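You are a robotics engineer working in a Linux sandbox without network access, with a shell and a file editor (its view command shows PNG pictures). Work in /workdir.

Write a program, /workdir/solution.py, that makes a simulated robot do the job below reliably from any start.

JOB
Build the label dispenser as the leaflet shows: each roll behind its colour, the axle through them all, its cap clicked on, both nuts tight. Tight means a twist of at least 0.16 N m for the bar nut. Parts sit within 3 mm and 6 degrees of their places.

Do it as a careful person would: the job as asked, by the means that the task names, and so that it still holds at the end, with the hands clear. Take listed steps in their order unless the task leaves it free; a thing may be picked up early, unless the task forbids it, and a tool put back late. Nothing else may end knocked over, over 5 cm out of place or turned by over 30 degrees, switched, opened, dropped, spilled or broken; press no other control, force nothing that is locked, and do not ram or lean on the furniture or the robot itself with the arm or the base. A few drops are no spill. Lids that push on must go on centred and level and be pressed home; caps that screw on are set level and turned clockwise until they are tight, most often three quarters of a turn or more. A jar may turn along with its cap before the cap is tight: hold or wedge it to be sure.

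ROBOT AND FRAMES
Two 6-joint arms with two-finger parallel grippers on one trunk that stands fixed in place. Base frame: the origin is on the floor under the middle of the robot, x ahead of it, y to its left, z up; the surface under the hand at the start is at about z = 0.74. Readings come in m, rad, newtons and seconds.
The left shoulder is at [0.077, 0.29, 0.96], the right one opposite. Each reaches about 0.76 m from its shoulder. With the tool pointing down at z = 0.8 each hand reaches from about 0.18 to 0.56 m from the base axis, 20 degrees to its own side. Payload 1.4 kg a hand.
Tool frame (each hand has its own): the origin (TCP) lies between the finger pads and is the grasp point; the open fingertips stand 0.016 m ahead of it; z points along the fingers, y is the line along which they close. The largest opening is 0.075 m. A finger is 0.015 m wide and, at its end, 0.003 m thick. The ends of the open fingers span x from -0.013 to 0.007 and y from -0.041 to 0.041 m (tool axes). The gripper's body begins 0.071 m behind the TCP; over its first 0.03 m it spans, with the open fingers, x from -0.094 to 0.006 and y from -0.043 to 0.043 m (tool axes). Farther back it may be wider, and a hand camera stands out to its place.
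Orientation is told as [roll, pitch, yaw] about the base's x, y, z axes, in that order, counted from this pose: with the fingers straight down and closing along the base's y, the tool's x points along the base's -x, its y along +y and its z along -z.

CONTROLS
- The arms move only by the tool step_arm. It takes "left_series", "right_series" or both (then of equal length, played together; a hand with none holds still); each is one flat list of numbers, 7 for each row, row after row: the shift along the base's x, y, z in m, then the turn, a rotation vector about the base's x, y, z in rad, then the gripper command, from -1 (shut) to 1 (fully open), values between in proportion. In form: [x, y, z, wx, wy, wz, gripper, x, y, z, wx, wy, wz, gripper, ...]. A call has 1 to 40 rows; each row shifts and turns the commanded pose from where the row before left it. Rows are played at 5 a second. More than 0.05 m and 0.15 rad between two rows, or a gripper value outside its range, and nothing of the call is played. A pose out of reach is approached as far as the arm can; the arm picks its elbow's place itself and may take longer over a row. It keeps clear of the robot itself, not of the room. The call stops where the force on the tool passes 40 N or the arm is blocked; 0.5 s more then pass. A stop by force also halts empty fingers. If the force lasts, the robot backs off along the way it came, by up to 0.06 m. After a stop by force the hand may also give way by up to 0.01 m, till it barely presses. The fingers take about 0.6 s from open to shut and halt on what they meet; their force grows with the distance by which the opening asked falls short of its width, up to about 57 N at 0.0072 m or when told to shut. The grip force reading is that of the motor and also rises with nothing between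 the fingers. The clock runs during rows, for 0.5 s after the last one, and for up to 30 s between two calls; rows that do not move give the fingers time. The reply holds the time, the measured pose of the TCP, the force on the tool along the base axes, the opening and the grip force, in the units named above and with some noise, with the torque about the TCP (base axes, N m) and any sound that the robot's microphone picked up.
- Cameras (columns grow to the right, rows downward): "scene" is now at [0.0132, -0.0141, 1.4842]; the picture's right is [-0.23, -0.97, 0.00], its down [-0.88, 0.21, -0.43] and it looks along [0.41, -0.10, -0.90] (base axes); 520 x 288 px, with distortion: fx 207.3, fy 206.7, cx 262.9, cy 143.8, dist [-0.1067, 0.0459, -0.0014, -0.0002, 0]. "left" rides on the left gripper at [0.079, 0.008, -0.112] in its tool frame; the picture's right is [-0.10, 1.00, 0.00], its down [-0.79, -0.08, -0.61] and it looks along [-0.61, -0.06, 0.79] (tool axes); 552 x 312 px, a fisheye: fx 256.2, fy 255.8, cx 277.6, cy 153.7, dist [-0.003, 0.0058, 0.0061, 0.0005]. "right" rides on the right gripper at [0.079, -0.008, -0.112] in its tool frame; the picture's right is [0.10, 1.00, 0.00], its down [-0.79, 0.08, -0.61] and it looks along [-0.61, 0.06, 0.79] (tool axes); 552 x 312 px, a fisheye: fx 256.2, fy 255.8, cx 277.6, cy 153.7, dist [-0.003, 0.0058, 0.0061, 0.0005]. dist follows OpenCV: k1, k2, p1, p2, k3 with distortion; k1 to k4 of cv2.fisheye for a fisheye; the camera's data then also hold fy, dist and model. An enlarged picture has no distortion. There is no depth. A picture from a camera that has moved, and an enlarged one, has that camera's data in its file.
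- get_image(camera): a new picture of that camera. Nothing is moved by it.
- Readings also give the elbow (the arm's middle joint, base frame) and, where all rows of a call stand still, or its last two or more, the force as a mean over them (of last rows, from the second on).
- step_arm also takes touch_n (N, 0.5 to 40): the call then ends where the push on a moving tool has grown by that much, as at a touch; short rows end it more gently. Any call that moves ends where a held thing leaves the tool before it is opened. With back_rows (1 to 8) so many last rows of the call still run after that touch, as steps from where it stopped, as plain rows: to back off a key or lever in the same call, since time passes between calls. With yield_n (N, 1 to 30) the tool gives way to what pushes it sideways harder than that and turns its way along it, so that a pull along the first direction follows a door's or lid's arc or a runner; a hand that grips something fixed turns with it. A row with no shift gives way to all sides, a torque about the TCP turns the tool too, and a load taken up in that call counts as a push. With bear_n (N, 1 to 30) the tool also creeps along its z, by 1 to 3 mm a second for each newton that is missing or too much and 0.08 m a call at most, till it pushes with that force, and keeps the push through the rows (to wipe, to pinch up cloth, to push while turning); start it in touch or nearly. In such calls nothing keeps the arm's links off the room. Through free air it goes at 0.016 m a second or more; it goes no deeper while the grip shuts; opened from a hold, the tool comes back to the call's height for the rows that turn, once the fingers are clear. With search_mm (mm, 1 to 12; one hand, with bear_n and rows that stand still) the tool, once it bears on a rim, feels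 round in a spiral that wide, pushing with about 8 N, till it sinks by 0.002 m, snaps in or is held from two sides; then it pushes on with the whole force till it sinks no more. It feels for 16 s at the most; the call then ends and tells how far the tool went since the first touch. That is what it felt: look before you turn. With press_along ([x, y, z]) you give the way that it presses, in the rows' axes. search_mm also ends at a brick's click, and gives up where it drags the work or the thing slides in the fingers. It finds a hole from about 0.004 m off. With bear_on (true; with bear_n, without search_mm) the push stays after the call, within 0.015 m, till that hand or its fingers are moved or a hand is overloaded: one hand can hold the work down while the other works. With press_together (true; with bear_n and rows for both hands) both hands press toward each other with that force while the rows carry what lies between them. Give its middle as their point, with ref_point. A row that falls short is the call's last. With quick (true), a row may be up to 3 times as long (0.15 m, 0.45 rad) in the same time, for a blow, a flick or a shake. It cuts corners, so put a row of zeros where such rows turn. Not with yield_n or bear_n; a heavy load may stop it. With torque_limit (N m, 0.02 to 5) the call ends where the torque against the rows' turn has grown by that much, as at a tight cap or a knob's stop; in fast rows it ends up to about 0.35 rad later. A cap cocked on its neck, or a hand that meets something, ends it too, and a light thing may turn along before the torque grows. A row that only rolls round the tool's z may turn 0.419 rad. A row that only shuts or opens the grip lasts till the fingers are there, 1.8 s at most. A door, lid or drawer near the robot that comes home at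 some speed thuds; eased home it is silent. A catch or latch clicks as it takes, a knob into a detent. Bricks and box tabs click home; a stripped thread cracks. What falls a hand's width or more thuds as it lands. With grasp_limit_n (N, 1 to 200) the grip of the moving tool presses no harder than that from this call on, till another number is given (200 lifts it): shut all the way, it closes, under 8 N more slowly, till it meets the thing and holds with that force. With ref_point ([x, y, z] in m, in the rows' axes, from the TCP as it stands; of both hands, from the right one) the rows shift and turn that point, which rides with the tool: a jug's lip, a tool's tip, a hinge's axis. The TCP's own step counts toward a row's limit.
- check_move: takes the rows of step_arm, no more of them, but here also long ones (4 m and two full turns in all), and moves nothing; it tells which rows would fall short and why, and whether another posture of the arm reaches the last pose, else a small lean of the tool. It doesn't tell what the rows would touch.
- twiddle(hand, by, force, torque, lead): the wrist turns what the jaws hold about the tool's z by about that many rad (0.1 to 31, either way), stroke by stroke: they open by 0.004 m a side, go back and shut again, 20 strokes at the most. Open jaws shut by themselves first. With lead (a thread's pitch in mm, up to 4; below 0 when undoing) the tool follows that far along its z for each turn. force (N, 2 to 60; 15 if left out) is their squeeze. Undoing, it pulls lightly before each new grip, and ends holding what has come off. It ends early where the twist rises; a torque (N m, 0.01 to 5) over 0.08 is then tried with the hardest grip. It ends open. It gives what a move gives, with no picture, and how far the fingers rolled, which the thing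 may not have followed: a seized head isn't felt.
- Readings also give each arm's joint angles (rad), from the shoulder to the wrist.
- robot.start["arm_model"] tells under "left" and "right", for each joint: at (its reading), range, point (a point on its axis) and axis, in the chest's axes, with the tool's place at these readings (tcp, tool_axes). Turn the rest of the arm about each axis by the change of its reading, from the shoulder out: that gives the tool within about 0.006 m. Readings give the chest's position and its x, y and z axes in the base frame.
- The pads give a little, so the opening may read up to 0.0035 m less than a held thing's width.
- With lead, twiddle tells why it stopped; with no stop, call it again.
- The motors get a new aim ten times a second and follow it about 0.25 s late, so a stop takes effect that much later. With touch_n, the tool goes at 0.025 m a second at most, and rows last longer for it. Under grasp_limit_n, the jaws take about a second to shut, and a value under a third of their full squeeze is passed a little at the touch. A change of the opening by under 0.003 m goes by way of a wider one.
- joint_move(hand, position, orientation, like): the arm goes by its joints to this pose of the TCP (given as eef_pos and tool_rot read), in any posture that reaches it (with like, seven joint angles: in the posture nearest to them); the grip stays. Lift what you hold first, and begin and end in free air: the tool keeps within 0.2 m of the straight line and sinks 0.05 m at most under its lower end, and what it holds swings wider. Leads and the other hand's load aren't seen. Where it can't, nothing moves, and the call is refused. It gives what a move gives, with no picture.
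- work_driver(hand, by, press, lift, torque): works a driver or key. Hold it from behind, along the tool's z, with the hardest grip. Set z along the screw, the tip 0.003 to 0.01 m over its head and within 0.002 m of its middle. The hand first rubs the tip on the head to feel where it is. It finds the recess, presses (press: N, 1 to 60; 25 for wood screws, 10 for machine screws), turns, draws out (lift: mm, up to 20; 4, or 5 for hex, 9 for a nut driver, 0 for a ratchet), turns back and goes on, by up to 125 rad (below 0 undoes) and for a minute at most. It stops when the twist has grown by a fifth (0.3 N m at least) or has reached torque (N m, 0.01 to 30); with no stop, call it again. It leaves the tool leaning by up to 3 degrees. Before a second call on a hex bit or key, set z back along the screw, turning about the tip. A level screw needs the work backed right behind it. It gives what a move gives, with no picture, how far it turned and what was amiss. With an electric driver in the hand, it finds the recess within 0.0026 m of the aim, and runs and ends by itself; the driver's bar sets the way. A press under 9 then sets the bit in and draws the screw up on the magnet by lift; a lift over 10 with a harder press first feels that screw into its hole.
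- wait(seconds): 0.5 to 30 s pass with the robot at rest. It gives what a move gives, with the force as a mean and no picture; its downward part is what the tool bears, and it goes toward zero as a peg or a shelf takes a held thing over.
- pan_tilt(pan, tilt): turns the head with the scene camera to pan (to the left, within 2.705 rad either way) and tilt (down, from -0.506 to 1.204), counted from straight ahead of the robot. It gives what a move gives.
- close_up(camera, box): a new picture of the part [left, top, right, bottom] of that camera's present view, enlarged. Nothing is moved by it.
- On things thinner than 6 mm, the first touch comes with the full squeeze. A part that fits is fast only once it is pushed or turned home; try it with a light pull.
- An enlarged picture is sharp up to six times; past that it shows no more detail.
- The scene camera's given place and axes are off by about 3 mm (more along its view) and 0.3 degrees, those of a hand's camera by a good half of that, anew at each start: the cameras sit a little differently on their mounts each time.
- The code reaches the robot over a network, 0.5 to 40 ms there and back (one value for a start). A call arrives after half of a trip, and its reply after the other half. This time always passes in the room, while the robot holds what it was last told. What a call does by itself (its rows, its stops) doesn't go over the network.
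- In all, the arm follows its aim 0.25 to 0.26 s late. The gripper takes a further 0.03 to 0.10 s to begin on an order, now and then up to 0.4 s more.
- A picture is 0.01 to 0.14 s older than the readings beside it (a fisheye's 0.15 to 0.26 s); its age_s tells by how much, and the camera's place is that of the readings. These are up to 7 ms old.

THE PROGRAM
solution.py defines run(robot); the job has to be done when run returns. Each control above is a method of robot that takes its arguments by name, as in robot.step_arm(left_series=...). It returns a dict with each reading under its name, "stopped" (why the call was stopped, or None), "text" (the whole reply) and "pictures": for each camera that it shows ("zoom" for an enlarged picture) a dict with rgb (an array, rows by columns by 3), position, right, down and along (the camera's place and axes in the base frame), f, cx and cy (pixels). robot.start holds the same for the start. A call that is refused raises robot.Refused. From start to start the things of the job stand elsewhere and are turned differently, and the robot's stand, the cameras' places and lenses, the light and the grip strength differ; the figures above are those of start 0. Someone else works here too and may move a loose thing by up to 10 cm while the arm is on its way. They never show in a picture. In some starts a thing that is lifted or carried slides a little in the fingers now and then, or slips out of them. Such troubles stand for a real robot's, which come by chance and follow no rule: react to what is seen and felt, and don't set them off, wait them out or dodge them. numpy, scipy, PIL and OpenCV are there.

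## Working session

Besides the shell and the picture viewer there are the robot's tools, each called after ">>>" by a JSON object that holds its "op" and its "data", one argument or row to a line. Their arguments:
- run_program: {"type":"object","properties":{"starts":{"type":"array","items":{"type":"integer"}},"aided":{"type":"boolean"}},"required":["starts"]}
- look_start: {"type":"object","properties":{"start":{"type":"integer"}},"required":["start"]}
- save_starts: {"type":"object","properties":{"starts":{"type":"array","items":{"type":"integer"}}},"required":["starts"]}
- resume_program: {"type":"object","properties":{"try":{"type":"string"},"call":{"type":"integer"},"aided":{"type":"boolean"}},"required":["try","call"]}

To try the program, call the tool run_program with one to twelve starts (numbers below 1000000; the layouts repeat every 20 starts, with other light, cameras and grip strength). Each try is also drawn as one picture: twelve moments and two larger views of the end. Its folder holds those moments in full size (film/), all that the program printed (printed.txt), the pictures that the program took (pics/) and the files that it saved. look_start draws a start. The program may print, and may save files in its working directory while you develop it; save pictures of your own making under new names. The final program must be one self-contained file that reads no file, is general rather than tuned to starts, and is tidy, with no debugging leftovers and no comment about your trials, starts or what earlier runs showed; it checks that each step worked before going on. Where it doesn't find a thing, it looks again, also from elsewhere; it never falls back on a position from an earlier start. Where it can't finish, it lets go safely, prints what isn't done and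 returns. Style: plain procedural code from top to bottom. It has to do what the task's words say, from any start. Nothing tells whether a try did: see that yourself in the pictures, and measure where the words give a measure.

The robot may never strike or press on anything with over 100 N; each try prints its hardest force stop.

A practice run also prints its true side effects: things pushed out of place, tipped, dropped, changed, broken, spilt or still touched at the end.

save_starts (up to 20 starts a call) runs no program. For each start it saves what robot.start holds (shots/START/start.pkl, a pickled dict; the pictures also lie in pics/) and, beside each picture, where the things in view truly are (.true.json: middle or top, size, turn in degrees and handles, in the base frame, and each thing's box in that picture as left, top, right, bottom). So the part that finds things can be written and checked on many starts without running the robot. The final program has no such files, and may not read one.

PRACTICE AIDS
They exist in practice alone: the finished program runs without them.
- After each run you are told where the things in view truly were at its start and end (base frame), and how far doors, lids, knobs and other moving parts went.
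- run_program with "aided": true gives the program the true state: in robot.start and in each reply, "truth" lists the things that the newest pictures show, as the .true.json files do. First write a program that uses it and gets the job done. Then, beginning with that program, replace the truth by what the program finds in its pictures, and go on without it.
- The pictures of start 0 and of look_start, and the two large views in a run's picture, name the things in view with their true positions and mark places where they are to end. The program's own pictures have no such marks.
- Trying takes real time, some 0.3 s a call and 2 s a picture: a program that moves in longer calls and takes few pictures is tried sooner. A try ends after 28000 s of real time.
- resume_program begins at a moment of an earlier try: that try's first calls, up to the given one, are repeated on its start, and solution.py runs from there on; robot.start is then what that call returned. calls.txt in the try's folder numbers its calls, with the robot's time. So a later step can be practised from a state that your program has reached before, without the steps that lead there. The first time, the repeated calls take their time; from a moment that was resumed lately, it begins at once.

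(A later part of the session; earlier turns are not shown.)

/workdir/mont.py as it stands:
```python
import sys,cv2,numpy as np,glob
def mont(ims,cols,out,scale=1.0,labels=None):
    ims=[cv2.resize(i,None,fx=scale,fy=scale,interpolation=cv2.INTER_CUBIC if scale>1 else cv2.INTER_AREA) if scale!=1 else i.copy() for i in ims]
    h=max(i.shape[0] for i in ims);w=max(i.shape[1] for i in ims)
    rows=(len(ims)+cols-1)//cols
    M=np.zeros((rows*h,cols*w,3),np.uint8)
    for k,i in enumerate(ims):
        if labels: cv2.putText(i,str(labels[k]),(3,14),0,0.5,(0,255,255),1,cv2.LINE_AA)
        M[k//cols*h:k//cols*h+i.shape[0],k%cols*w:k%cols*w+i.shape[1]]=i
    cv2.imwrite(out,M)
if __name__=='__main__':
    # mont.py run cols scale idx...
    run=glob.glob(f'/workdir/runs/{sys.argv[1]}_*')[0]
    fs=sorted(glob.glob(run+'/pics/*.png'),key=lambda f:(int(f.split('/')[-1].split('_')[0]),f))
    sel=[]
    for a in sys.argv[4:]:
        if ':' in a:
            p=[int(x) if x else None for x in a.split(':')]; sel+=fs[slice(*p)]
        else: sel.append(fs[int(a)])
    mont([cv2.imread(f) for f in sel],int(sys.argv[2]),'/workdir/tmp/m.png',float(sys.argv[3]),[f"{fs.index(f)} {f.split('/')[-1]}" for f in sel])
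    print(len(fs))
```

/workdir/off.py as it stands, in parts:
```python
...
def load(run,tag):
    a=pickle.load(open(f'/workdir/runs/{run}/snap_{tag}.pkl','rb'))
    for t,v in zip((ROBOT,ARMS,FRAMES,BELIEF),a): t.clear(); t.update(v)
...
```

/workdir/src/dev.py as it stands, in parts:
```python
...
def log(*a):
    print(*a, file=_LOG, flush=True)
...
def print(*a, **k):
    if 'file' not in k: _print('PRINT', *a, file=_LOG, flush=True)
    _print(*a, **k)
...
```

```bash
cd /workdir && sed -n 1795,1990p runs/022_start35/log.txt | cut -c1-260
```

```text
   steer -> 0.54
>> leave right
#920 t=1119.9 step_arm right n=2 d=[0. 0. 0. 0. 0. 0.]  p [0.4314, -0.0305, 0.8099] F [0.4, -0.5, 1.2] M [-0.01, 0.02, 0.02] gap 0.0647 
#921 t=1121.4 step_arm right n=5 d=[ 0.    0.   53.89  0.    0.    0.  ]  p [0.4325, -0.0311, 0.8576] F [-0.2, 0.0, -1.5] M [0.0, -0.04, 0.0] gap 0.0647 
   fit641 base ['r'] ok 1 173 0.875 moved [ 0.8  0.6  1.4  0.1 -0.1  0. ]
   fit642 roll 6 ['r'] ok 0.949 79 0.424 moved [-0.  -0.2  0.3 -0.3 -0.   0.2]
   sits roll 6 True [ 0.01  0.46  0.82  0.29 -0.35 -0.05]
SNAP s16 call 922 wall 1783 cpu 110
>> push_axle_home
>> start_axle
>> plan_route axle [   0. -231.   30.    0.    0.    0.] . . . 0.135
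   plan right 1.05 False from [512.24   8.89 767.59  22.27 -22.2   88.14] to [ 426.51 -219.63  803.17   22.51  -22.42   88.17] 0.4
>> take axle .
#923 t=1122.9 step_arm right n=2 d=[0.   0.   8.06 0.   0.   0.  ]  p [0.4325, -0.031, 0.8656] F [0.7, -0.3, -1.7] M [0.02, -0.02, 0.01] gap 0.0256 
#924 t=1124.2 step_arm right n=4 d=[84.32 46.11  1.23 10.58 -0.03  0.36]  p [0.5187, 0.0143, 0.8688] F [-7.0, -4.2, -1.5] M [0.02, -0.01, -0.07] gap 0.0256 
   fit643 axle ['r'] ok 0.529 119 1.85 moved [ 2.3 -1.3 -3.9 -0.   0.2  0.3]
#926 t=1125.9 step_arm right n=5 d=[  2.47   0.76 -65.15   0.43   0.18   0.7 ]  p [0.5181, 0.0153, 0.8046] F [-3.2, -1.9, 1.3] M [-0.08, 0.01, -0.02] gap 0.0256 
>> steer right . . 0.003
   fit644 axle ['r'] ok 0.768 155 3 moved [ 5.2  0.1 -1.   0.2 -0.3 -0.4]
#928 t=1127.2 step_arm right n=3 d=[ 8.02  0.01 -2.26  0.03 -0.26 -0.57]  p [0.5263, 0.0161, 0.8028] F [-7.0, -3.1, 0.4] M [0.0, 0.0, 0.0] gap 0.0256 
   fit645 axle ['r'] ok 0.795 161 2.04 moved [ 2.2  0.8  3.3 -0.2 -0.4 -0. ]
   steer -> 1.59
#930 t=1128.6 step_arm right n=4 d=[  0.1   -0.17 -26.82  -0.47  -0.12  -0.07]  p [0.524, 0.0152, 0.7754] F [-7.5, -4.0, -0.2] M [-0.03, 0.04, -0.02] gap 0.0256 
>> steer right . . 0.0015 2
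   fit646 axle ['r'] ok 0.646 189 2.04 moved [ 0.6  0.4  3.1  0.  -0.2  0.1]
#932 t=1129.7 step_arm right n=2 d=[ 2.16  0.71  1.59 -0.06 -0.83  0.04]  p [0.5244, 0.0158, 0.7731] F [7.9, 3.5, -1.0] M [0.01, 0.1, -0.01] gap 0.0256 
   fit647 axle ['r'] ok 0.652 198 2.03 moved [ 0.9  0.3  2.5  0.2 -0.2 -0. ]
#934 t=1131.0 step_arm right n=3 d=[ 2.28  0.44  5.61  0.07 -0.36 -0.03]  p [0.5253, 0.0157, 0.7781] F [1.8, 1.7, -1.8] M [0.04, 0.02, 0.02] gap 0.0258 
   fit648 axle ['r'] ok 0.698 189 1.44 moved [ 1.7  0.6  1.4  0.2 -0.3 -0.1]
   steer -> 2.31
#936 t=1132.2 step_arm right n=2 d=[0. 0. 0. 0. 0. 0.] {'grasp_limit_n': 200} p [0.5188, 0.0147, 0.7775] F [-4.0, -1.5, 0.5] M [0.03, -0.03, 0.02] gap 0.009 
#937 t=1134.3 step_arm right n=8 d=[ 0.    0.   93.61  0.    0.    0.  ]  p [0.5292, 0.0163, 0.8733] F [-2.7, -2.4, -1.0] M [0.06, 0.02, 0.03] gap 0.009 
#938 t=1137.2 step_arm right n=12 d=[-102.12 -237.03   -8.89   -1.33    3.43    0.2 ]  p [0.4287, -0.2206, 0.8656] F [4.5, 0.3, -1.8] M [-0.08, 0.02, -0.05] gap 0.009 
#939 t=1139.9 step_arm left n=10 d=[  25.66 -277.49  -41.35  -14.45   13.45   30.12]  p [0.295, -0.0349, 0.9286] F [-1.3, 3.5, -1.2] M [-0.02, -0.03, -0.05] gap 0.0745 
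   fit649 base ['l'] ok 0.758 165 1.31 moved [ 0.7 -0.1  1.7 -0.2 -0.2  0.2]
   fit650 base ['r'] ok 0.912 68 1.54 moved [-4.1  0.8 -1.1 -0.   0.2  0.3]
   fit651 base ['l'] ok 0.786 56 3.19 moved [-0.3 -0.4  0.8 -0.2  0.   0.1]
   fit652 axle ['r', 'l'] FAIL 0.562 274 1.82 moved [ 0.  0. -0. -0. -0. -0.]
   fit653 axle ['r', 'l'] ok 0.653 262 1.8 moved [-0.4 -8.2 -2.2  0.3  0.  -0.4]
#943 t=1141.9 step_arm right n=4 d=[ -0.73   0.36 -52.69   0.2    0.69   0.69]  p [0.4275, -0.2196, 0.8142] F [-3.5, -0.1, 0.1] M [-0.04, 0.06, -0.02] gap 0.009 
>> steer right . . 0.001
   fit654 base ['r'] ok 0.786 28 1.2 moved [-2.6  0.1 -1.3 -0.1  0.2  0.2]
   fit655 base ['l'] ok 0.911 56 0.663 moved [ 0.  -0.1 -0.   0.   0.   0. ]
   fit656 axle ['r', 'l'] ok 0.607 270 2.2 moved [-0.   0.3 -1.2 -0.4 -0.3 -0.1]
#946 t=1143.3 step_arm right n=3 d=[-0.99  7.45 -5.1   0.17  0.23  0.43]  p [0.4271, -0.2133, 0.8091] F [0.6, -0.8, 0.0] M [-0.05, 0.05, 0.03] gap 0.009 
   fit657 base ['r'] ok 0.786 28 1.22 moved [-1.6  1.2  0.2  0.   0.   0.2]
   fit658 base ['l'] ok 0.923 52 0.532 moved [ 0. -0. -0.  0.  0.  0.]
   fit659 axle ['r', 'l'] FAIL 0.55 258 0.397 moved [-0.  0.  0. -0. -0. -0.]
   fit660 axle ['r', 'l'] FAIL 0.525 257 0.333 moved [-0.  0.  0. -0. -0. -0.]
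   fit661 axle ['r', 'l'] ok 0.516 258 0.23 moved [ 0.  -0.4 -0.  -0.1  0.  -0. ]
#949 t=1144.8 step_arm right n=2 d=[-0.92  2.31  0.31  0.26  0.3  -0.15]  p [0.4264, -0.2118, 0.8087] F [-3.7, -0.7, -0.6] M [-0.05, -0.05, 0.01] gap 0.009 
   fit662 base ['r'] ok 0.857 28 0.287 moved [-0.2  0.1  0.1  0.   0.   0. ]
   fit663 base ['l'] ok 0.923 52 0.401 moved [-0.   0.  -0.1  0.   0.   0. ]
   fit664 axle ['r', 'l'] ok 0.654 257 0.406 moved [-0.   0.1  0.1  0.1 -0.1 -0. ]
   steer -> 0.74
#952 t=1148.9 step_arm left n=16 d=[-37.95 520.66  46.87  15.61  38.22  22.54]  p [0.2555, 0.4873, 0.9756] F [-2.1, -0.3, 0.6] M [-0.02, -0.04, -0.02] gap 0.0745 
>> feed_axle -0.096
   TRUE plates +1/93/0 -0/93/0 +0/93/0 +1/93/0 +1/93/0 +1/93/0 +1/93/0  rolls +1/1/90 +1/1/90 +1/1/90 +2/1/90 +0/1/90 +2/1/90 [('axle', [0.426, -0.176, 0.804], 89), ('axle cap', [0.536, 0.257, 0.759], 0)]
      est axle [   0.77 -231.98   29.36    0.31   -0.02    0.09]
#954 t=1149.8 step_arm right n=2 d=[-0.82  0.06  0.82 -0.31 -0.   -0.09]  p [0.425, -0.2108, 0.8081] F [-4.8, 0.3, -0.1] M [-0.07, -0.02, -0.03] gap 0.009 
>> feel_along right . 0.034 0.007 0.007
#955 t=1151.1 step_arm right n=4 d=[-0.01  7.    0.05  0.    0.    0.  ]  p [0.4242, -0.2056, 0.8087] F [-1.0, -3.4, -0.2] M [0.21, -0.03, 0.05] gap 0.009 
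#956 t=1152.5 step_arm right n=4 d=[-0.01  7.    0.05  0.    0.    0.  ]  p [0.4233, -0.2041, 0.8081] F [2.2, -5.1, 1.6] M [0.32, 0.05, 0.03] gap 0.009 
   feel_along -> 7.12
#957 t=1153.5 step_arm right n=3 d=[  0.06 -15.12   0.     0.     0.     0.  ]  p [0.425, -0.213, 0.8081] F [1.3, 0.0, -2.2] M [-0.08, -0.05, -0.03] gap 0.009 
   fit665 base ['r'] ok 0.815 27 0.437 moved [-0.4 -0.3 -0.1 -0.   0.1 -0. ]
   fit666 axle ['r', 's'] FAIL 0.509 220 4.54 moved [0. 0. 0. 0. 0. 0.]
   fit667 axle ['r', 's'] FAIL 0.566 226 1.44 moved [0. 0. 0. 0. 0. 0.]
   fit668 axle ['r', 's'] ok 0.556 232 1.61 moved [-0.3  6.6 -4.  -0.1  0.2  0. ]
   TRUE plates +1/93/0 +1/93/0 +0/93/0 +1/93/0 +1/93/0 +1/93/0 +2/93/4  rolls +1/1/90 +1/1/90 +1/1/90 +2/1/90 +0/1/90 +2/1/90 [('axle', [0.424, -0.176, 0.803], 89), ('axle cap', [0.536, 0.257, 0.759], 0)]
      est axle [  -2.35 -226.09   24.45   -0.3     0.39   -0.14]
#961 t=1155.2 step_arm right n=3 d=[ 2.45 -0.08  5.33  0.31  0.    0.14]  p [0.4274, -0.2134, 0.8127] F [-2.2, 0.5, -1.8] M [-0.09, 0.0, -0.03] gap 0.009 
>> feel_along right . 0.034 0.007 0.007
#962 t=1156.5 step_arm right n=4 d=[-0.02  7.    0.05  0.    0.    0.  ]  p [0.4276, -0.2065, 0.8136] F [-1.9, 0.3, -0.8] M [-0.05, -0.02, 0.05] gap 0.009 
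#963 t=1157.8 step_arm right n=4 d=[-0.02  7.    0.05  0.    0.    0.  ]  p [0.4265, -0.2033, 0.8133] F [0.5, -4.0, -1.0] M [0.35, -0.03, 0.06] gap 0.009 
#964 t=1159.1 step_arm right n=4 d=[-0.02  7.    0.05  0.    0.    0.  ]  p [0.4259, -0.2009, 0.8131] F [-3.1, -6.7, 0.3] M [0.3, -0.01, 0.04] gap 0.0088 
   feel_along -> 8.1
#965 t=1160.2 step_arm right n=3 d=[  0.06 -16.1    0.     0.     0.     0.  ]  p [0.4276, -0.2086, 0.8136] F [2.2, -0.2, -0.3] M [-0.11, 0.0, -0.02] gap 0.0088 
   fit669 base ['r'] ok 0.829 35 0.421 moved [-0.4 -0.2  0.   0.   0.  -0. ]
   fit670 axle ['r', 's'] ok 0.601 228 2.65 moved [ 0.1  0.   2.3  2.   0.2 -0.1]
   TRUE plates +1/93/0 +1/93/0 +0/93/0 +1/93/0 +1/93/0 +2/93/2 +3/93/4  rolls +1/1/90 +1/1/90 +2/1/90 +2/1/90 +1/1/90 +3/1/90 [('axle', [0.427, -0.172, 0.81], 87), ('axle cap', [0.536, 0.257, 0.759], 0)]
      est axle [   0.35 -221.68   31.78    1.62    0.77   -0.28]
#969 t=1161.6 step_arm right n=3 d=[-0.15  0.31 -0.65 -1.62 -0.    0.29]  p [0.4272, -0.2064, 0.8138] F [-2.8, -0.6, -1.5] M [0.01, -0.04, -0.01] gap 0.0088 
>> feel_along right . 0.034 0.007 0.007
#970 t=1162.9 step_arm right n=4 d=[-0.02  7.    0.05  0.    0.    0.  ]  p [0.4272, -0.2035, 0.8148] F [-3.7, -4.0, 0.3] M [0.26, -0.02, 0.03] gap 0.0088 
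#971 t=1164.2 step_arm right n=4 d=[-0.02  7.    0.05  0.    0.    0.  ]  p [0.4265, -0.2007, 0.8135] F [-3.7, -6.4, 1.4] M [0.28, 0.06, 0.01] gap 0.0088 
   feel_along -> 7.89
#972 t=1165.3 step_arm right n=3 d=[  0.06 -15.89   0.     0.     0.     0.  ]  p [0.4285, -0.2104, 0.8138] F [3.3, 0.7, -1.1] M [-0.08, -0.02, 0.0] gap 0.0088 
   fit671 base ['r'] ok 0.806 31 0.277 moved [-0.2 -0.2 -0.2 -0.   0.  -0. ]
   fit672 axle ['r', 's'] ok 0.64 222 1.91 moved [ 0.   0.1  1.1  1.7  0.  -0.1]
   TRUE plates +1/93/0 +1/93/0 +0/93/0 +1/93/0 +1/93/0 +2/93/3 +3/93/4  rolls +1/1/90 +1/1/90 +2/1/90 +2/1/90 +1/1/90 +4/1/90 [('axle', [0.428, -0.174, 0.81], 87), ('axle cap', [0.536, 0.257, 0.759], 0)]
      est axle [   1.07 -223.14   32.14    2.03    0.77    0.16]
#976 t=1166.7 step_arm right n=3 d=[-1.17  0.44 -0.73 -2.03 -0.01 -0.15]  p [0.4257, -0.208, 0.8122] F [3.3, 0.0, -0.7] M [0.03, 0.01, 0.0] gap 0.0088 
>> feel_along right . 0.034 0.007 0.007
#977 t=1168.0 step_arm right n=4 d=[-0.03  7.    0.05  0.    0.    0.  ]  p [0.4245, -0.2043, 0.8121] F [-0.6, -2.3, -0.6] M [0.17, -0.02, 0.04] gap 0.0088 
#978 t=1169.3 step_arm right n=4 d=[-0.03  7.    0.05  0.    0.    0.  ]  p [0.4241, -0.2023, 0.8122] F [0.1, -5.8, 0.8] M [0.28, -0.03, 0.06] gap 0.009 
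   feel_along -> 7.96
#979 t=1170.4 step_arm right n=3 d=[  0.06 -15.96   0.     0.     0.     0.  ]  p [0.4244, -0.212, 0.8121] F [3.6, 0.6, -2.2] M [-0.08, 0.01, -0.02] gap 0.009 
   fit673 base ['r'] ok 0.783 23 0.257 moved [ 0.2 -0.1  0.2  0.   0.  -0. ]
   fit674 axle ['r', 's'] ok 0.606 226 1.65 moved [ 0.   0.7  0.9  1.1  0.  -0.1]
   TRUE plates +1/93/0 +1/93/0 +1/93/0 +1/93/0 +1/93/0 +2/93/3 +3/93/4  rolls +1/1/90 +1/1/90 +2/1/90 +2/1/90 +1/1/90 +4/1/90 [('axle', [0.423, -0.176, 0.807], 87), ('axle cap', [0.536, 0.257, 0.759], 0)]
      est axle [  -3.43 -224.94   29.59    1.09    1.27   -0.02]
#983 t=1171.6 step_arm right n=2 d=[ 3.45  0.24  1.17 -1.09 -0.    0.03]  p [0.429, -0.2097, 0.8149] F [-6.1, -0.4, -0.6] M [-0.01, -0.02, -0.04] gap 0.009 
>> feel_along right . 0.034 0.007 0.007
#984 t=1172.9 step_arm right n=4 d=[-0.03  7.    0.05  0.    0.    0.  ]  p [0.4298, -0.2041, 0.8148] F [-3.0, -1.5, -0.3] M [0.16, -0.04, 0.08] gap 0.009 
#985 t=1174.2 step_arm right n=4 d=[-0.03  7.    0.05  0.    0.    0.  ]  p [0.4295, -0.2022, 0.815] F [-3.7, -5.1, 0.4] M [0.27, -0.05, 0.08] gap 0.009 
#986 t=1175.5 step_arm right n=4 d=[-0.03  7.    0.05  0.    0.    0.  ]  p [0.4286, -0.1995, 0.8147] F [-5.5, -5.9, 1.1] M [0.25, -0.02, 0.0] gap 0.009 
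   feel_along -> 10.02
#987 t=1176.6 step_arm right n=3 d=[  0.07 -18.02   0.     0.     0.     0.  ]  p [0.4286, -0.2086, 0.8127] F [0.7, 0.1, -1.2] M [-0.12, 0.0, -0.08] gap 0.009 
   fit675 base ['r'] ok 0.762 21 0.251 moved [-0.  -0.1  0.2  0.   0.  -0. ]
   fit676 axle ['r', 's'] FAIL 0.531 224 2.73 moved [ 0. -0.  0.  0.  0. -0.]
   fit677 axle ['r', 's'] FAIL 0.551 225 1.1 moved [ 0. -0.  0.  0.  0. -0.]
   fit678 axle ['r', 's'] ok 0.56 225 0.545 moved [ 0.1 -1.   1.3  2.9  0.1 -0.2]
   TRUE plates +1/93/0 +1/93/0 +1/93/0 +1/93/0 +1/93/0 +2/93/3 +3/93/4  rolls +1/1/90 +1/1/90 +2/1/90 +2/1/90 +1/1/90 +4/1/90 [('axle', [0.427, -0.172, 0.809], 86), ('axle cap', [0.536, 0.257, 0.759], 0)]
      est axle [   0.71 -222.55   30.88    2.69    1.43   -0.11]
#991 t=1178.5 step_arm right n=4 d=[-0.62  0.57  0.93 -2.69 -0.01  0.14]  p [0.4292, -0.2059, 0.8156] F [-1.7, -1.4, -1.5] M [-0.01, 0.02, 0.03] gap 0.009 
>> feel_along right . 0.034 0.007 0.007
#992 t=1179.8 step_arm right n=4 d=[-0.04  7.    0.05  0.    0.    0.  ]  p [0.4278, -0.2029, 0.8154] F [-3.3, -3.5, 0.0] M [0.24, -0.02, 0.05] gap 0.009 
#993 t=1181.1 step_arm right n=4 d=[-0.04  7.    0.05  0.    0.    0.  ]  p [0.4282, -0.2011, 0.8152] F [0.1, -5.4, 1.1] M [0.3, 0.02, 0.06] gap 0.009 
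   feel_along -> 8.8
#994 t=1182.2 step_arm right n=3 d=[  0.06 -16.8    0.     0.     0.     0.  ]  p [0.4283, -0.2114, 0.8143] F [3.8, 0.6, -3.3] M [-0.07, 0.0, -0.03] gap 0.009 
   fit679 base ['r'] FAIL  moved [0. 0. 0. 0. 0. 0.]
   fit680 axle ['r', 's'] FAIL 0.586 227 1.37 moved [ 0. -0.  0.  0.  0.  0.]
   fit681 axle ['r', 's'] FAIL 0.596 225 1.14 moved [ 0. -0.  0.  0.  0.  0.]
   fit682 axle ['r', 's'] ok 0.596 223 1.49 moved [ 0.2  2.2  4.6  1.2  0.1 -0.1]
   TRUE plates +1/93/0 +1/93/0 +1/93/0 +1/93/0 +1/93/0 +2/93/3 +3/93/4  rolls +1/1/90 +1/1/90 +2/1/90 +2/1/90 +1/1/90 +4/1/90 [('axle', [0.427, -0.176, 0.809], 87), ('axle cap', [0.536, 0.257, 0.759], 0)]
      est axle [  -1.27 -224.23   33.95    1.28    1.89    0.06]
#998 t=1183.8 step_arm right n=3 d=[ 1.24  0.21 -3.04 -1.28 -0.   -0.04]  p [0.4283, -0.2102, 0.8121] F [2.4, 0.8, -0.3] M [0.0, 0.04, 0.0] gap 0.009 
>> feel_along right . 0.034 0.007 0.007
#999 t=1185.1 step_arm right n=4 d=[-0.05  7.    0.04  0.    0.    0.  ]  p [0.4284, -0.2043, 0.8127] F [-3.8, -1.3, -0.1] M [0.11, -0.04, 0.07] gap 0.009 
#1000 t=1186.4 step_arm right n=4 d=[-0.05  7.    0.04  0.    0.    0.  ]  p [0.4292, -0.2018, 0.8131] F [-3.9, -5.2, 1.1] M [0.28, -0.07, 0.11] gap 0.009 
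#1001 t=1187.9 step_arm right n=4 d=[-0.05  7.    0.04  0.    0.    0.  ]  p [0.4286, -0.1993, 0.8122] F [-5.1, -7.1, -0.4] M [0.15, -0.07, 0.05] gap 0.009 
   feel_along -> 9.44
#1002 t=1189.0 step_arm right n=3 d=[  0.06 -17.44   0.     0.     0.     0.  ]  p [0.4283, -0.2073, 0.811] F [3.6, 0.0, -1.5] M [-0.07, 0.04, -0.06] gap 0.009 
   fit683 base ['r'] FAIL  moved [-0. -0. -0.  0. -0.  0.]
   fit684 axle ['r', 's'] FAIL 0.566 226 2.38 moved [-0. -0. -0.  0.  0.  0.]
   fit685 axle ['r', 's'] FAIL 0.564 225 1.04 moved [-0. -0. -0.  0.  0.  0.]
   fit686 axle ['r', 's'] ok 0.579 228 0.775 moved [ 0.1 -1.   0.8  2.6  0.1 -0.2]
   TRUE plates +1/93/0 +1/93/0 +1/93/0 +1/93/0 +1/93/0 +2/93/3 +3/93/4  rolls +1/1/90 +1/1/90 +2/1/90 +2/1/90 +2/1/90 +4/1/90 [('axle', [0.427, -0.172, 0.806], 86), ('axle cap', [0.536, 0.257, 0.759], 0)]
      est axle [  -0.84 -221.37   30.48    2.54    2.08   -0.11]
#1006 t=1190.8 step_arm right n=4 d=[ 0.94  0.42  1.26 -2.54 -0.01  0.15]  p [0.4313, -0.2054, 0.8134] F [-1.5, -0.7, -0.5] M [0.02, -0.05, 0.0] gap 0.009 
>> feel_along right . 0.034 0.007 0.007
#1007 t=1192.1 step_arm right n=4 d=[-0.06  7.    0.04  0.    0.    0.  ]  p [0.4311, -0.202, 0.8138] F [-3.7, -3.5, 0.5] M [0.21, -0.06, 0.06] gap 0.009 
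#1008 t=1193.4 step_arm right n=4 d=[-0.06  7.    0.04  0.    0.    0.  ]  p [0.4304, -0.2004, 0.8141] F [-4.6, -6.1, -0.3] M [0.26, -0.05, 0.02] gap 0.009 
   feel_along -> 8.63
#1009 t=1194.5 step_arm right n=3 d=[  0.06 -16.63   0.     0.     0.     0.  ]  p [0.4294, -0.21, 0.8115] F [-0.3, 0.6, -2.5] M [-0.06, 0.01, -0.04] gap 0.009 
   fit687 base ['r'] FAIL  moved [ 0. -0.  0. -0. -0. -0.]
   fit688 axle ['r', 's'] FAIL 0.581 229 1.3 moved [ 0. -0.  0. -0.  0. -0.]
   fit689 axle ['r', 's'] FAIL 0.576 231 0.667 moved [ 0. -0.  0. -0.  0. -0.]
   fit690 axle ['r', 's'] ok 0.59 229 0.459 moved [ 0.   0.8  0.4  1.4  0.  -0.1]
   TRUE plates +1/93/0 +1/93/0 +1/93/0 +1/93/0 +1/93/0 +3/93/3 +3/93/4  rolls +1/1/90 +1/1/90 +2/1/90 +2/1/90 +2/1/90 +4/1/90 [('axle', [0.428, -0.175, 0.805], 88), ('axle cap', [0.536, 0.257, 0.759], 0)]
      est axle [   0.31 -223.98   29.49    1.25    2.09    0.07]
#1013 t=1196.1 step_arm right n=3 d=[-0.34  0.24  1.37 -1.25 -0.   -0.05]  p [0.4299, -0.2086, 0.8136] F [1.6, 0.2, -2.6] M [0.04, 0.0, 0.0] gap 0.009 
>> feel_along right . 0.034 0.007 0.007
#1014 t=1197.4 step_arm right n=4 d=[-0.06  7.    0.04  0.    0.    0.  ]  p [0.4291, -0.203, 0.8145] F [-2.6, -2.3, -1.4] M [0.14, -0.06, 0.06] gap 0.009 
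#1015 t=1198.7 step_arm right n=4 d=[-0.06  7.    0.04  0.    0.    0.  ]  p [0.4288, -0.2007, 0.8154] F [-6.6, -6.7, 1.2] M [0.27, -0.03, 0.09] gap 0.009 
#1016 t=1200.0 step_arm right n=4 d=[-0.06  7.    0.04  0.    0.    0.  ]  p [0.428, -0.1985, 0.8151] F [-3.5, -5.6, 0.2] M [0.24, 0.0, 0.02] gap 0.009 
   feel_along -> 10.14
#1017 t=1201.1 step_arm right n=3 d=[  0.07 -18.14   0.     0.     0.     0.  ]  p [0.4287, -0.2085, 0.8127] F [2.4, 1.2, -0.7] M [-0.1, 0.05, -0.03] gap 0.009 
   fit691 base ['r'] FAIL  moved [-0.  0.  0.  0.  0.  0.]
   fit692 axle ['r', 's'] FAIL 0.582 232 1.9 moved [-0.  0.  0.  0.  0. -0.]
   fit693 axle ['r', 's'] FAIL 0.58 231 1.12 moved [-0.  0.  0.  0.  0. -0.]
   fit694 axle ['r', 's'] ok 0.584 231 0.912 moved [ 0.2 -0.3  2.2  2.3  0.1 -0.2]
   TRUE plates +1/93/0 +1/93/0 +1/93/0 +1/93/0 +1/93/0 +3/93/3 +3/93/4  rolls +1/1/90 +2/1/90 +2/1/90 +2/1/90 +2/1/90 +4/1/90 [('axle', [0.427, -0.174, 0.807], 87), ('axle cap', [0.536, 0.257, 0.759], 0)]
      est axle [  -0.81 -222.57   31.75    2.25    2.22   -0.03]
#1021 t=1202.8 step_arm right n=3 d=[ 0.86  0.37 -0.21 -2.25 -0.01  0.07]  p [0.4314, -0.2049, 0.8145] F [1.4, -0.6, -0.7] M [0.02, 0.03, 0.04] gap 0.009 
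>> feel_along right . 0.034 0.007 0.007
#1022 t=1204.0 step_arm right n=4 d=[-0.07  7.    0.04  0.    0.    0.  ]  p [0.4313, -0.2017, 0.8154] F [-3.6, -3.3, -0.4] M [0.16, -0.06, 0.08] gap 0.009 
#1023 t=1205.4 step_arm right n=4 d=[-0.07  7.    0.04  0.    0.    0.  ]  p [0.4302, -0.1994, 0.8159] F [-1.5, -5.3, 0.0] M [0.25, -0.02, 0.05] gap 0.009 
   feel_along -> 8.1
#1024 t=1206.5 step_arm right n=3 d=[  0.06 -16.1    0.     0.     0.     0.  ]  p [0.4305, -0.209, 0.8144] F [3.4, 0.5, -2.0] M [-0.1, 0.05, -0.07] gap 0.009 
   fit695 base ['r'] FAIL  moved [ 0. -0.  0. -0. -0. -0.]
   fit696 axle ['r', 's'] FAIL 0.586 237 1.17 moved [ 0. -0.  0. -0.  0. -0.]
   fit697 axle ['r', 's'] FAIL 0.559 236 0.813 moved [ 0. -0.  0. -0.  0. -0.]
   fit698 axle ['r', 's'] ok 0.578 237 0.491 moved [ 0.   0.1  0.8  1.4  0.  -0.1]
   TRUE plates +1/93/0 +1/93/0 +1/93/0 +1/93/0 +1/93/0 +3/93/3 +3/93/4  rolls +1/1/90 +2/1/90 +2/1/90 +2/1/90 +2/1/90 +4/1/90 [('axle', [0.429, -0.175, 0.807], 88), ('axle cap', [0.536, 0.257, 0.759], 0)]
      est axle [   0.91 -223.63   32.52    1.39    2.15    0.09]
#1028 t=1208.1 step_arm right n=3 d=[-0.96  0.25 -1.58 -1.39 -0.   -0.07]  p [0.4311, -0.2075, 0.8136] F [-0.4, -1.2, -0.4] M [0.04, -0.02, 0.0] gap 0.009 
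>> feel_along right . 0.034 0.007 0.007
#1029 t=1209.4 step_arm right n=4 d=[-0.08  7.    0.04  0.    0.    0.  ]  p [0.4302, -0.2024, 0.8133] F [-3.4, -2.9, 0.1] M [0.15, -0.04, 0.08] gap 0.009 
#1030 t=1210.7 step_arm right n=4 d=[-0.08  7.    0.04  0.    0.    0.  ]  p [0.4299, -0.2003, 0.8135] F [-4.3, -5.5, 0.6] M [0.23, -0.06, 0.05] gap 0.009 
#1031 t=1212.0 step_arm right n=4 d=[-0.08  7.    0.04  0.    0.    0.  ]  p [0.4288, -0.1981, 0.8147] F [3.7, -4.0, 1.0] M [0.12, -0.01, 0.0] gap 0.009 
   feel_along -> 10.72
#1032 t=1213.1 step_arm right n=3 d=[  0.07 -18.72   0.     0.     0.     0.  ]  p [0.4288, -0.207, 0.8125] F [3.7, 1.7, -1.3] M [-0.04, 0.06, 0.0] gap 0.009 
   fit699 base ['r'] FAIL  moved [ 0. -0.  0. -0. -0.  0.]
   fit700 axle ['r', 's'] ok 0.602 241 2.34 moved [ 0.1  0.8  2.3  2.5  0.  -0.2]
   TRUE plates +1/93/0 +1/93/0 +1/93/0 +1/93/0 +2/93/0 +3/93/3 +3/93/4  rolls +2/1/90 +2/1/90 +2/1/90 +3/1/90 +2/1/90 +4/1/90 [('axle', [0.428, -0.173, 0.806], 87), ('axle cap', [0.536, 0.257, 0.759], 0)]
      est axle [  -0.97 -221.54   31.58    2.51    2.33   -0.24]
#1036 t=1214.7 step_arm right n=4 d=[ 1.16  0.37  0.15 -2.5  -0.01  0.29]  p [0.432, -0.2046, 0.8138] F [0.5, -0.2, 0.0] M [0.04, -0.01, 0.03] gap 0.009 
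>> feel_along right . 0.034 0.007 0.007
#1037 t=1216.0 step_arm right n=4 d=[-0.09  7.    0.04  0.    0.    0.  ]  p [0.4316, -0.201, 0.8144] F [-3.2, -3.7, 1.0] M [0.17, 0.04, 0.02] gap 0.009 
#1038 t=1217.3 step_arm right n=4 d=[-0.09  7.    0.04  0.    0.    0.  ]  p [0.431, -0.199, 0.8144] F [-3.6, -6.2, 1.0] M [0.27, -0.05, 0.02] gap 0.009 
   feel_along -> 8.05
#1039 t=1218.4 step_arm right n=3 d=[  0.06 -16.05   0.     0.     0.     0.  ]  p [0.4313, -0.2094, 0.8128] F [2.4, 0.2, -1.8] M [-0.07, 0.05, -0.01] gap 0.009 
   fit701 base ['r'] FAIL  moved [-0.  0.  0.  0. -0. -0.]
   fit702 axle ['r', 's'] ok 0.623 239 1.51 moved [ 0.1  0.3  1.2  1.4  0.  -0.1]
```

```bash
cd /workdir && cat fm.py && python fm.py runs/022_start35 4 0.8 648 650 651 653 656 664 666 668 && ls -la tmp/m.png
```

```text
# fm.py run cols scale fitno...   montage of fit overlays
import sys,glob,cv2
from mont import mont
run=sorted(glob.glob(f'/workdir/runs/{sys.argv[1]}*'))[0]
fs=[]
for a in sys.argv[4:]:
    r=range(*[int(x) for x in a.split(':')]) if ':' in a else [int(a)]
    for n in r: fs+=sorted(glob.glob(f'{run}/fits/{n:04d}_*.jpg'))
mont([cv2.imread(f) for f in fs],int(sys.argv[2]),'/workdir/tmp/m.png',float(sys.argv[3]),[f.split('/')[-1][:-4] for f in fs])Traceback (most recent call last):
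  File "/workdir/fm.py", line 4, in <module>
    run=sorted(glob.glob(f'/workdir/runs/{sys.argv[1]}*'))[0]
        ~~~~~~~~~~~~~~~~~~~~~~~~~~~~~~~~~~~~~~~~~~~~~~~~~~^^^
IndexError: list index out of range
```

```bash
cd /workdir && python fm.py 022_start35 4 0.8 648 650 651 653 656 664 666 668 && ls -la tmp/m.png
```

```text
-rw-r--r-- 1 agent agent 3057340 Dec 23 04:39 tmp/m.png
```

View /workdir/tmp/m.png

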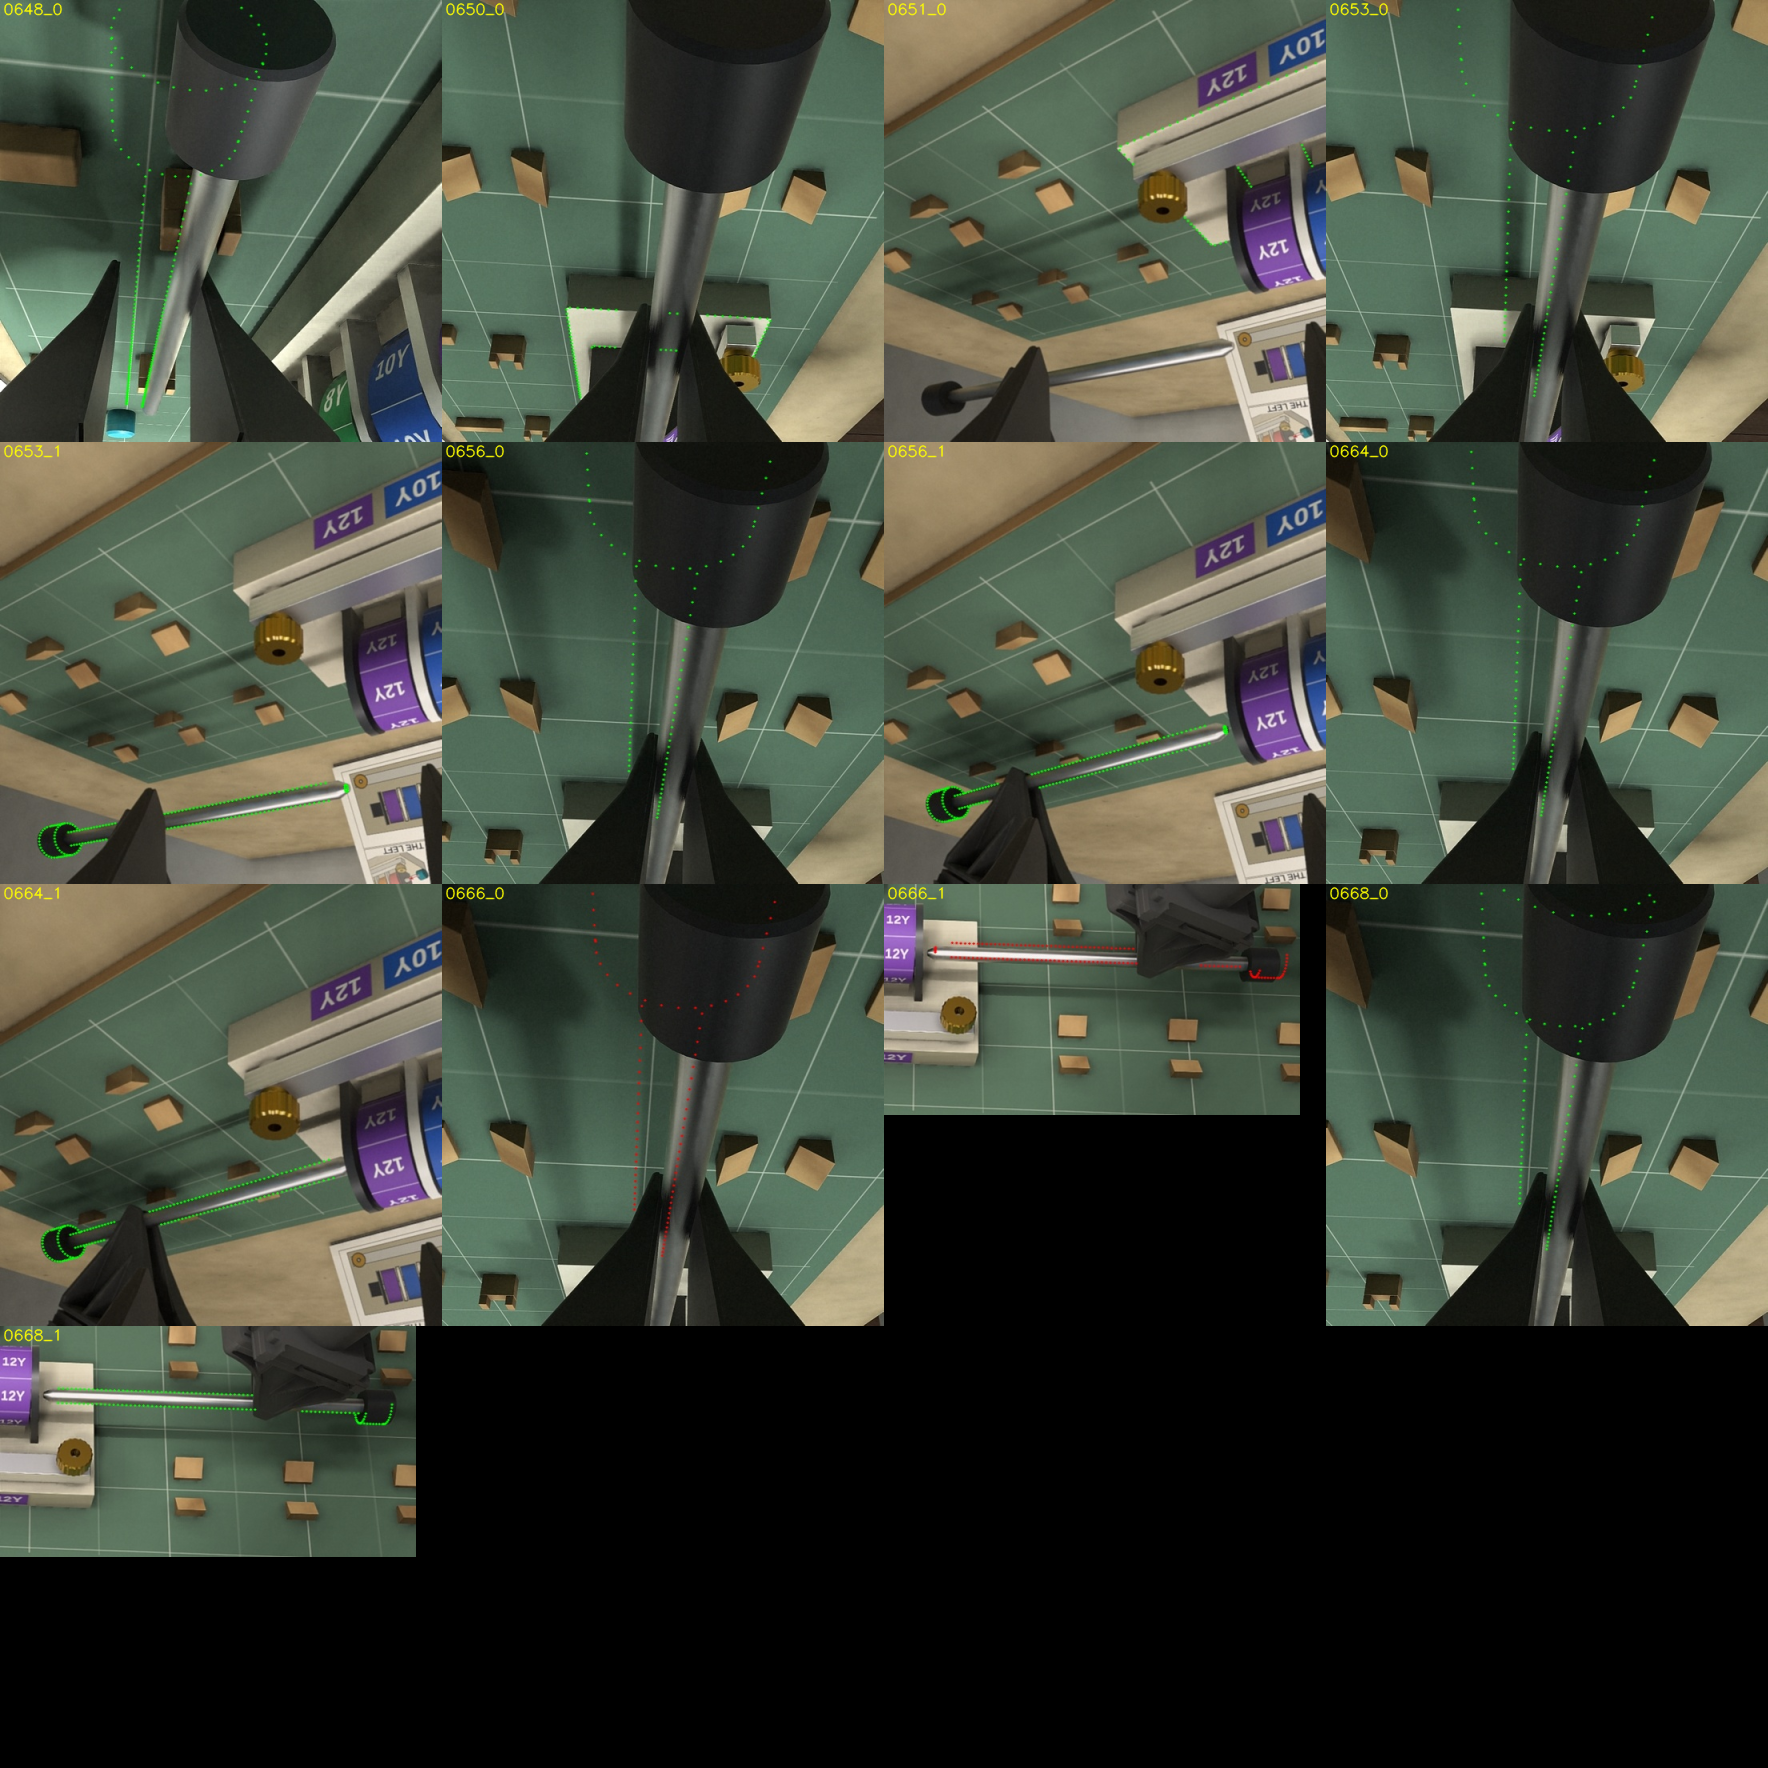

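```bash
cd /workdir && python fm.py 022_start35 3 0.9 643:649 && df -h /workdir | tail -1 && du -sh runs && ls runs/022_start35 && ls runs/022_start35/pics | tail -5 && cat off.py
```

```text
/dev/vda        252G  3.3G   78G   4% /
1.7G	runs
calls.txt
film
film.png
fits
log.txt
pics
printed.txt
snap_s0.pkl
snap_s1.pkl
snap_s10.pkl
snap_s11.pkl
snap_s12.pkl
snap_s13.pkl
snap_s14.pkl
snap_s15.pkl
snap_s16.pkl
snap_s2.pkl
snap_s3.pkl
snap_s4.pkl
snap_s5.pkl
snap_s6.pkl
snap_s7.pkl
snap_s8.pkl
snap_s9.pkl
solution.py
995_zoom.png
997_zoom.json
997_zoom.png
998_zoom.json
998_zoom.png
# offline harness: load library + snapshot + tiles
import pickle,glob,sys,time,os
import numpy as np
for p in sorted(glob.glob('/workdir/src/[a-z]_*.py')): exec(open(p).read())
from mont import mont
np.set_printoptions(precision=2,suppress=True,linewidth=200)
def log(*a): print(*a)
def mm(v):
    v=np.asarray(v,float); return np.r_[v[:3]*1e3,np.degrees(v[3:])].round(2)
def pm(T): return mm(difference(T,pose()))
def load(run,tag):
    a=pickle.load(open(f'/workdir/runs/{run}/snap_{tag}.pkl','rb'))
    for t,v in zip((ROBOT,ARMS,FRAMES,BELIEF),a): t.clear(); t.update(v)
def asview(v): return prepare(v['camera'].split()[0],dict(rgb=v['rgb'],f=v['f'],cx=v['centre'][0],cy=v['centre'][1]))
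```

View /workdir/tmp/m.png

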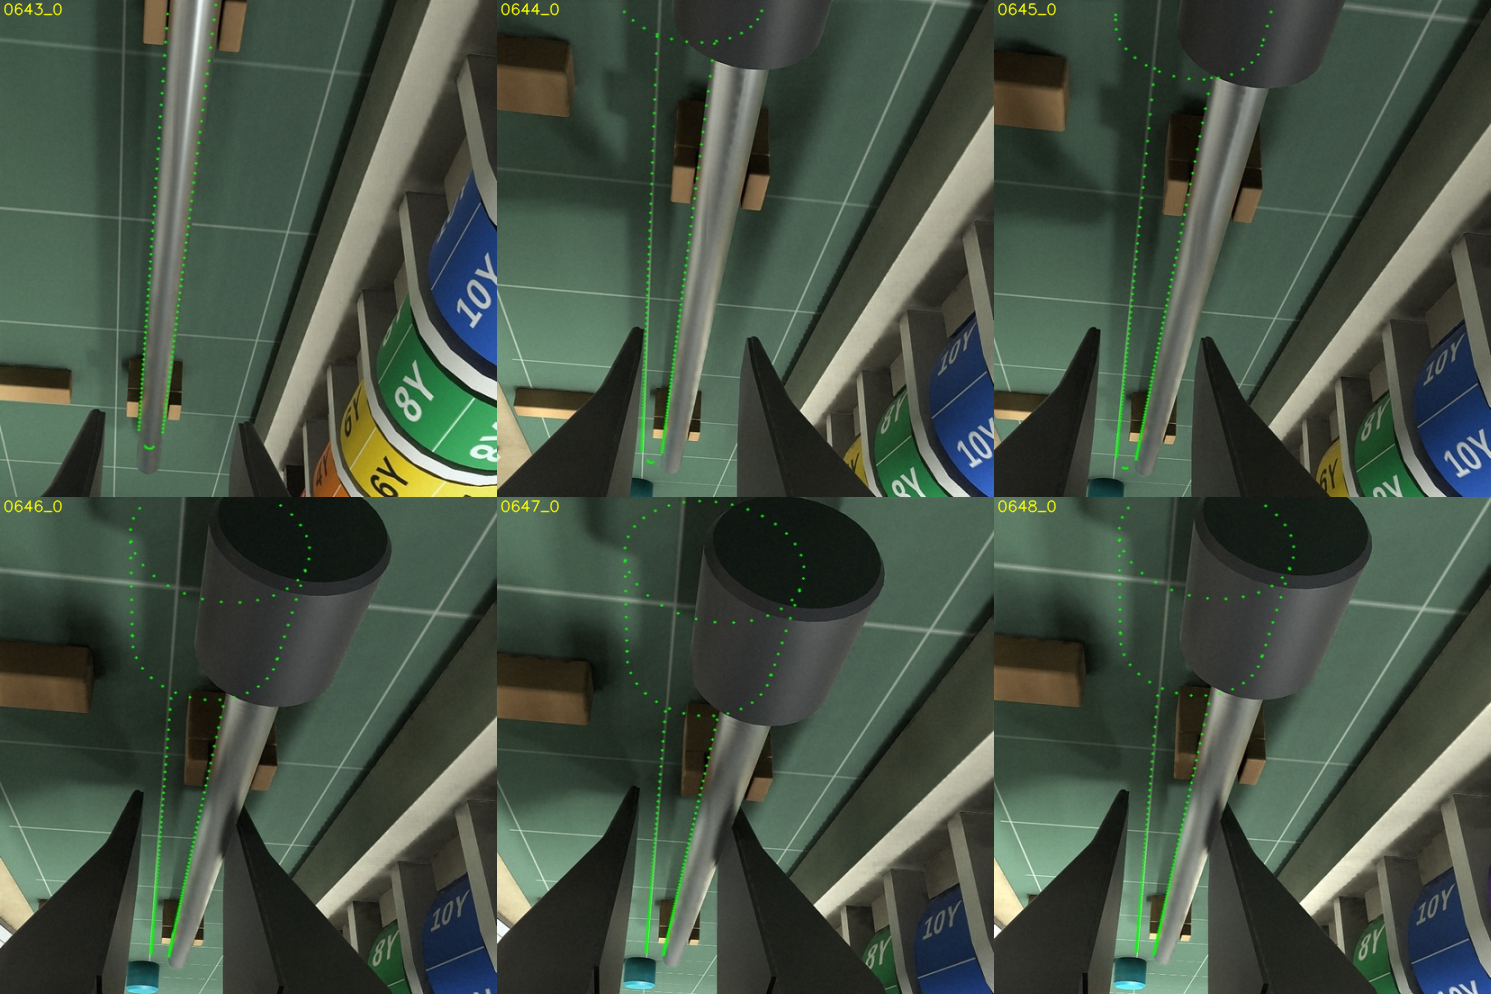

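```bash
cd /workdir && cat > t20.py <<'E'
import cv2,glob,numpy as np,json
from mont import mont
ims=[];labs=[]
def matmask(rgb):
    hsv=cv2.cvtColor(cv2.GaussianBlur(rgb.astype(np.float32)/255,(0,0),1.0),cv2.COLOR_RGB2HSV)
    h,s,v=np.moveaxis(hsv,-1,0)
    m=(np.abs(h-145)<35)&(s>0.15)&(s<0.5)&(v>0.12)
    return m,hsv
for run in sorted(glob.glob('runs/022_*'))+sorted(glob.glob('runs/020_*'))+sorted(glob.glob('runs/010_*')):
    fs=sorted(glob.glob(run+'/pics/*_zoom.png'),key=lambda f:int(f.split('/')[-1].split('_')[0]))
    st={}
    for f in fs[::max(1,len(fs)//40)]:
        j=json.load(open(f[:-4]+'.json'))
        rgb=cv2.imread(f)[...,::-1]
        m,hsv=matmask(rgb)
        if m.mean()>0.25:
            key='s' if j['position'][2]>1.3 else 'l' if j['position'][1]>0.1 else 'r' if j['position'][1]<-0.2 else None
            if key: st.setdefault(key,[]).append(hsv[m][::50])
    for k,v in sorted(st.items()):
        v=np.vstack(v); print(run,k,np.percentile(v,[2,50,98],axis=0).T.round(2).tolist())
E
python t20.py | sed 's/\.0*[0-9]\{8,\}//g' | cut -c1-220
```

```text
runs/022_start20 l [[110.08, 112.8, 127.04], [0.18, 0.21, 0.23], [0.21, 0.4, 0.46]]
runs/022_start20 r [[112.88, 122.71, 126.28], [0.18, 0.21, 0.46], [0.16, 0.31, 0.41]]
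runs/022_start26 r [[111.03, 116.97, 127.83], [0.16, 0.18, 0.35], [0.18, 0.32, 0.45]]
runs/022_start26 s [[110.65, 116.54, 122.06], [0.16, 0.19, 0.2], [0.35, 0.43, 0.49]]
runs/022_start28 l [[134.57, 139.77, 144.02], [0.19, 0.23, 0.25], [0.28, 0.37, 0.42]]
runs/022_start28 r [[114.91, 128.95, 134.97], [0.16, 0.21, 0.24], [0.15, 0.3, 0.46]]
runs/022_start35 l [[112.16, 121.19, 125.37], [0.17, 0.2, 0.24], [0.17, 0.3, 0.44]]
runs/022_start35 r [[127.64, 137.25, 140.1], [0.18, 0.25, 0.28], [0.15, 0.38, 0.6]]
runs/022_start35 s [[112.58, 123.06, 125.61], [0.17, 0.21, 0.22], [0.23, 0.37, 0.48]]
runs/020_start3 r [[128.21, 143.12, 145.85], [0.18, 0.24, 0.28], [0.14, 0.43, 0.6]]
runs/020_start3 s [[116.61, 126.16, 130.62], [0.16, 0.2, 0.24], [0.15, 0.38, 0.48]]
runs/010_start1 s [[130.29, 141.85, 146.13], [0.16, 0.22, 0.24], [0.24, 0.43, 0.53]]
runs/010_start13 s [[111.95, 121.29, 126.2], [0.18, 0.21, 0.24], [0.29, 0.49, 0.61]]
runs/010_start15 l [[118.9, 130.57, 134.44], [0.16, 0.21, 0.23], [0.17, 0.47, 0.6]]
runs/010_start15 s [[111.54, 119.5, 124.02], [0.17, 0.2, 0.22], [0.26, 0.51, 0.61]]
runs/010_start3 l [[121.69, 131.97, 134.84], [0.16, 0.2, 0.22], [0.15, 0.29, 0.35]]
runs/010_start3 s [[117.5, 126.45, 130.64], [0.16, 0.19, 0.21], [0.18, 0.37, 0.42]]
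runs/010_start6 r [[111.55, 120.36, 125.22], [0.19, 0.21, 0.24], [0.15, 0.31, 0.43]]
runs/010_start6 s [[110.11, 112.34, 115.97], [0.2, 0.22, 0.23], [0.3, 0.39, 0.43]]
runs/010_start8 s [[110.54, 115.62, 121.38], [0.17, 0.19, 0.22], [0.33, 0.46, 0.52]]
```

```bash
cd /workdir && cat > t21.py <<'E'
import cv2,glob,numpy as np,json,sys
from mont import mont
ims=[];labs=[]
sel=[('022_start35',n) for n in (925,927,931,942,959)]+[('022_start20',n) for n in (70,400,600)]+[('022_start26',n) for n in (70,300,500)]+[('022_start28',n) for n in (100,)]
for run,n in sel:
    fs=sorted(glob.glob(f'runs/{run}/pics/*_zoom.png'),key=lambda f:abs(int(f.split('/')[-1].split('_')[0])-n))
    rgb=cv2.imread(fs[0])[...,::-1]
    im=cv2.GaussianBlur(np.log(rgb.astype(np.float32)+30),(0,0),0.8)
    g=im@np.float32([-.5,1,-.5])
    ims.append(rgb[...,::-1].copy()); labs.append(fs[0][5:])
    ims.append(cv2.applyColorMap(np.uint8(np.clip((g+0.05)/0.3,0,1)*255),cv2.COLORMAP_JET)); labs.append('')
mont(ims,6,'tmp/m.png',0.58,labs)
E
python t21.py
```

```text
(no output)
```

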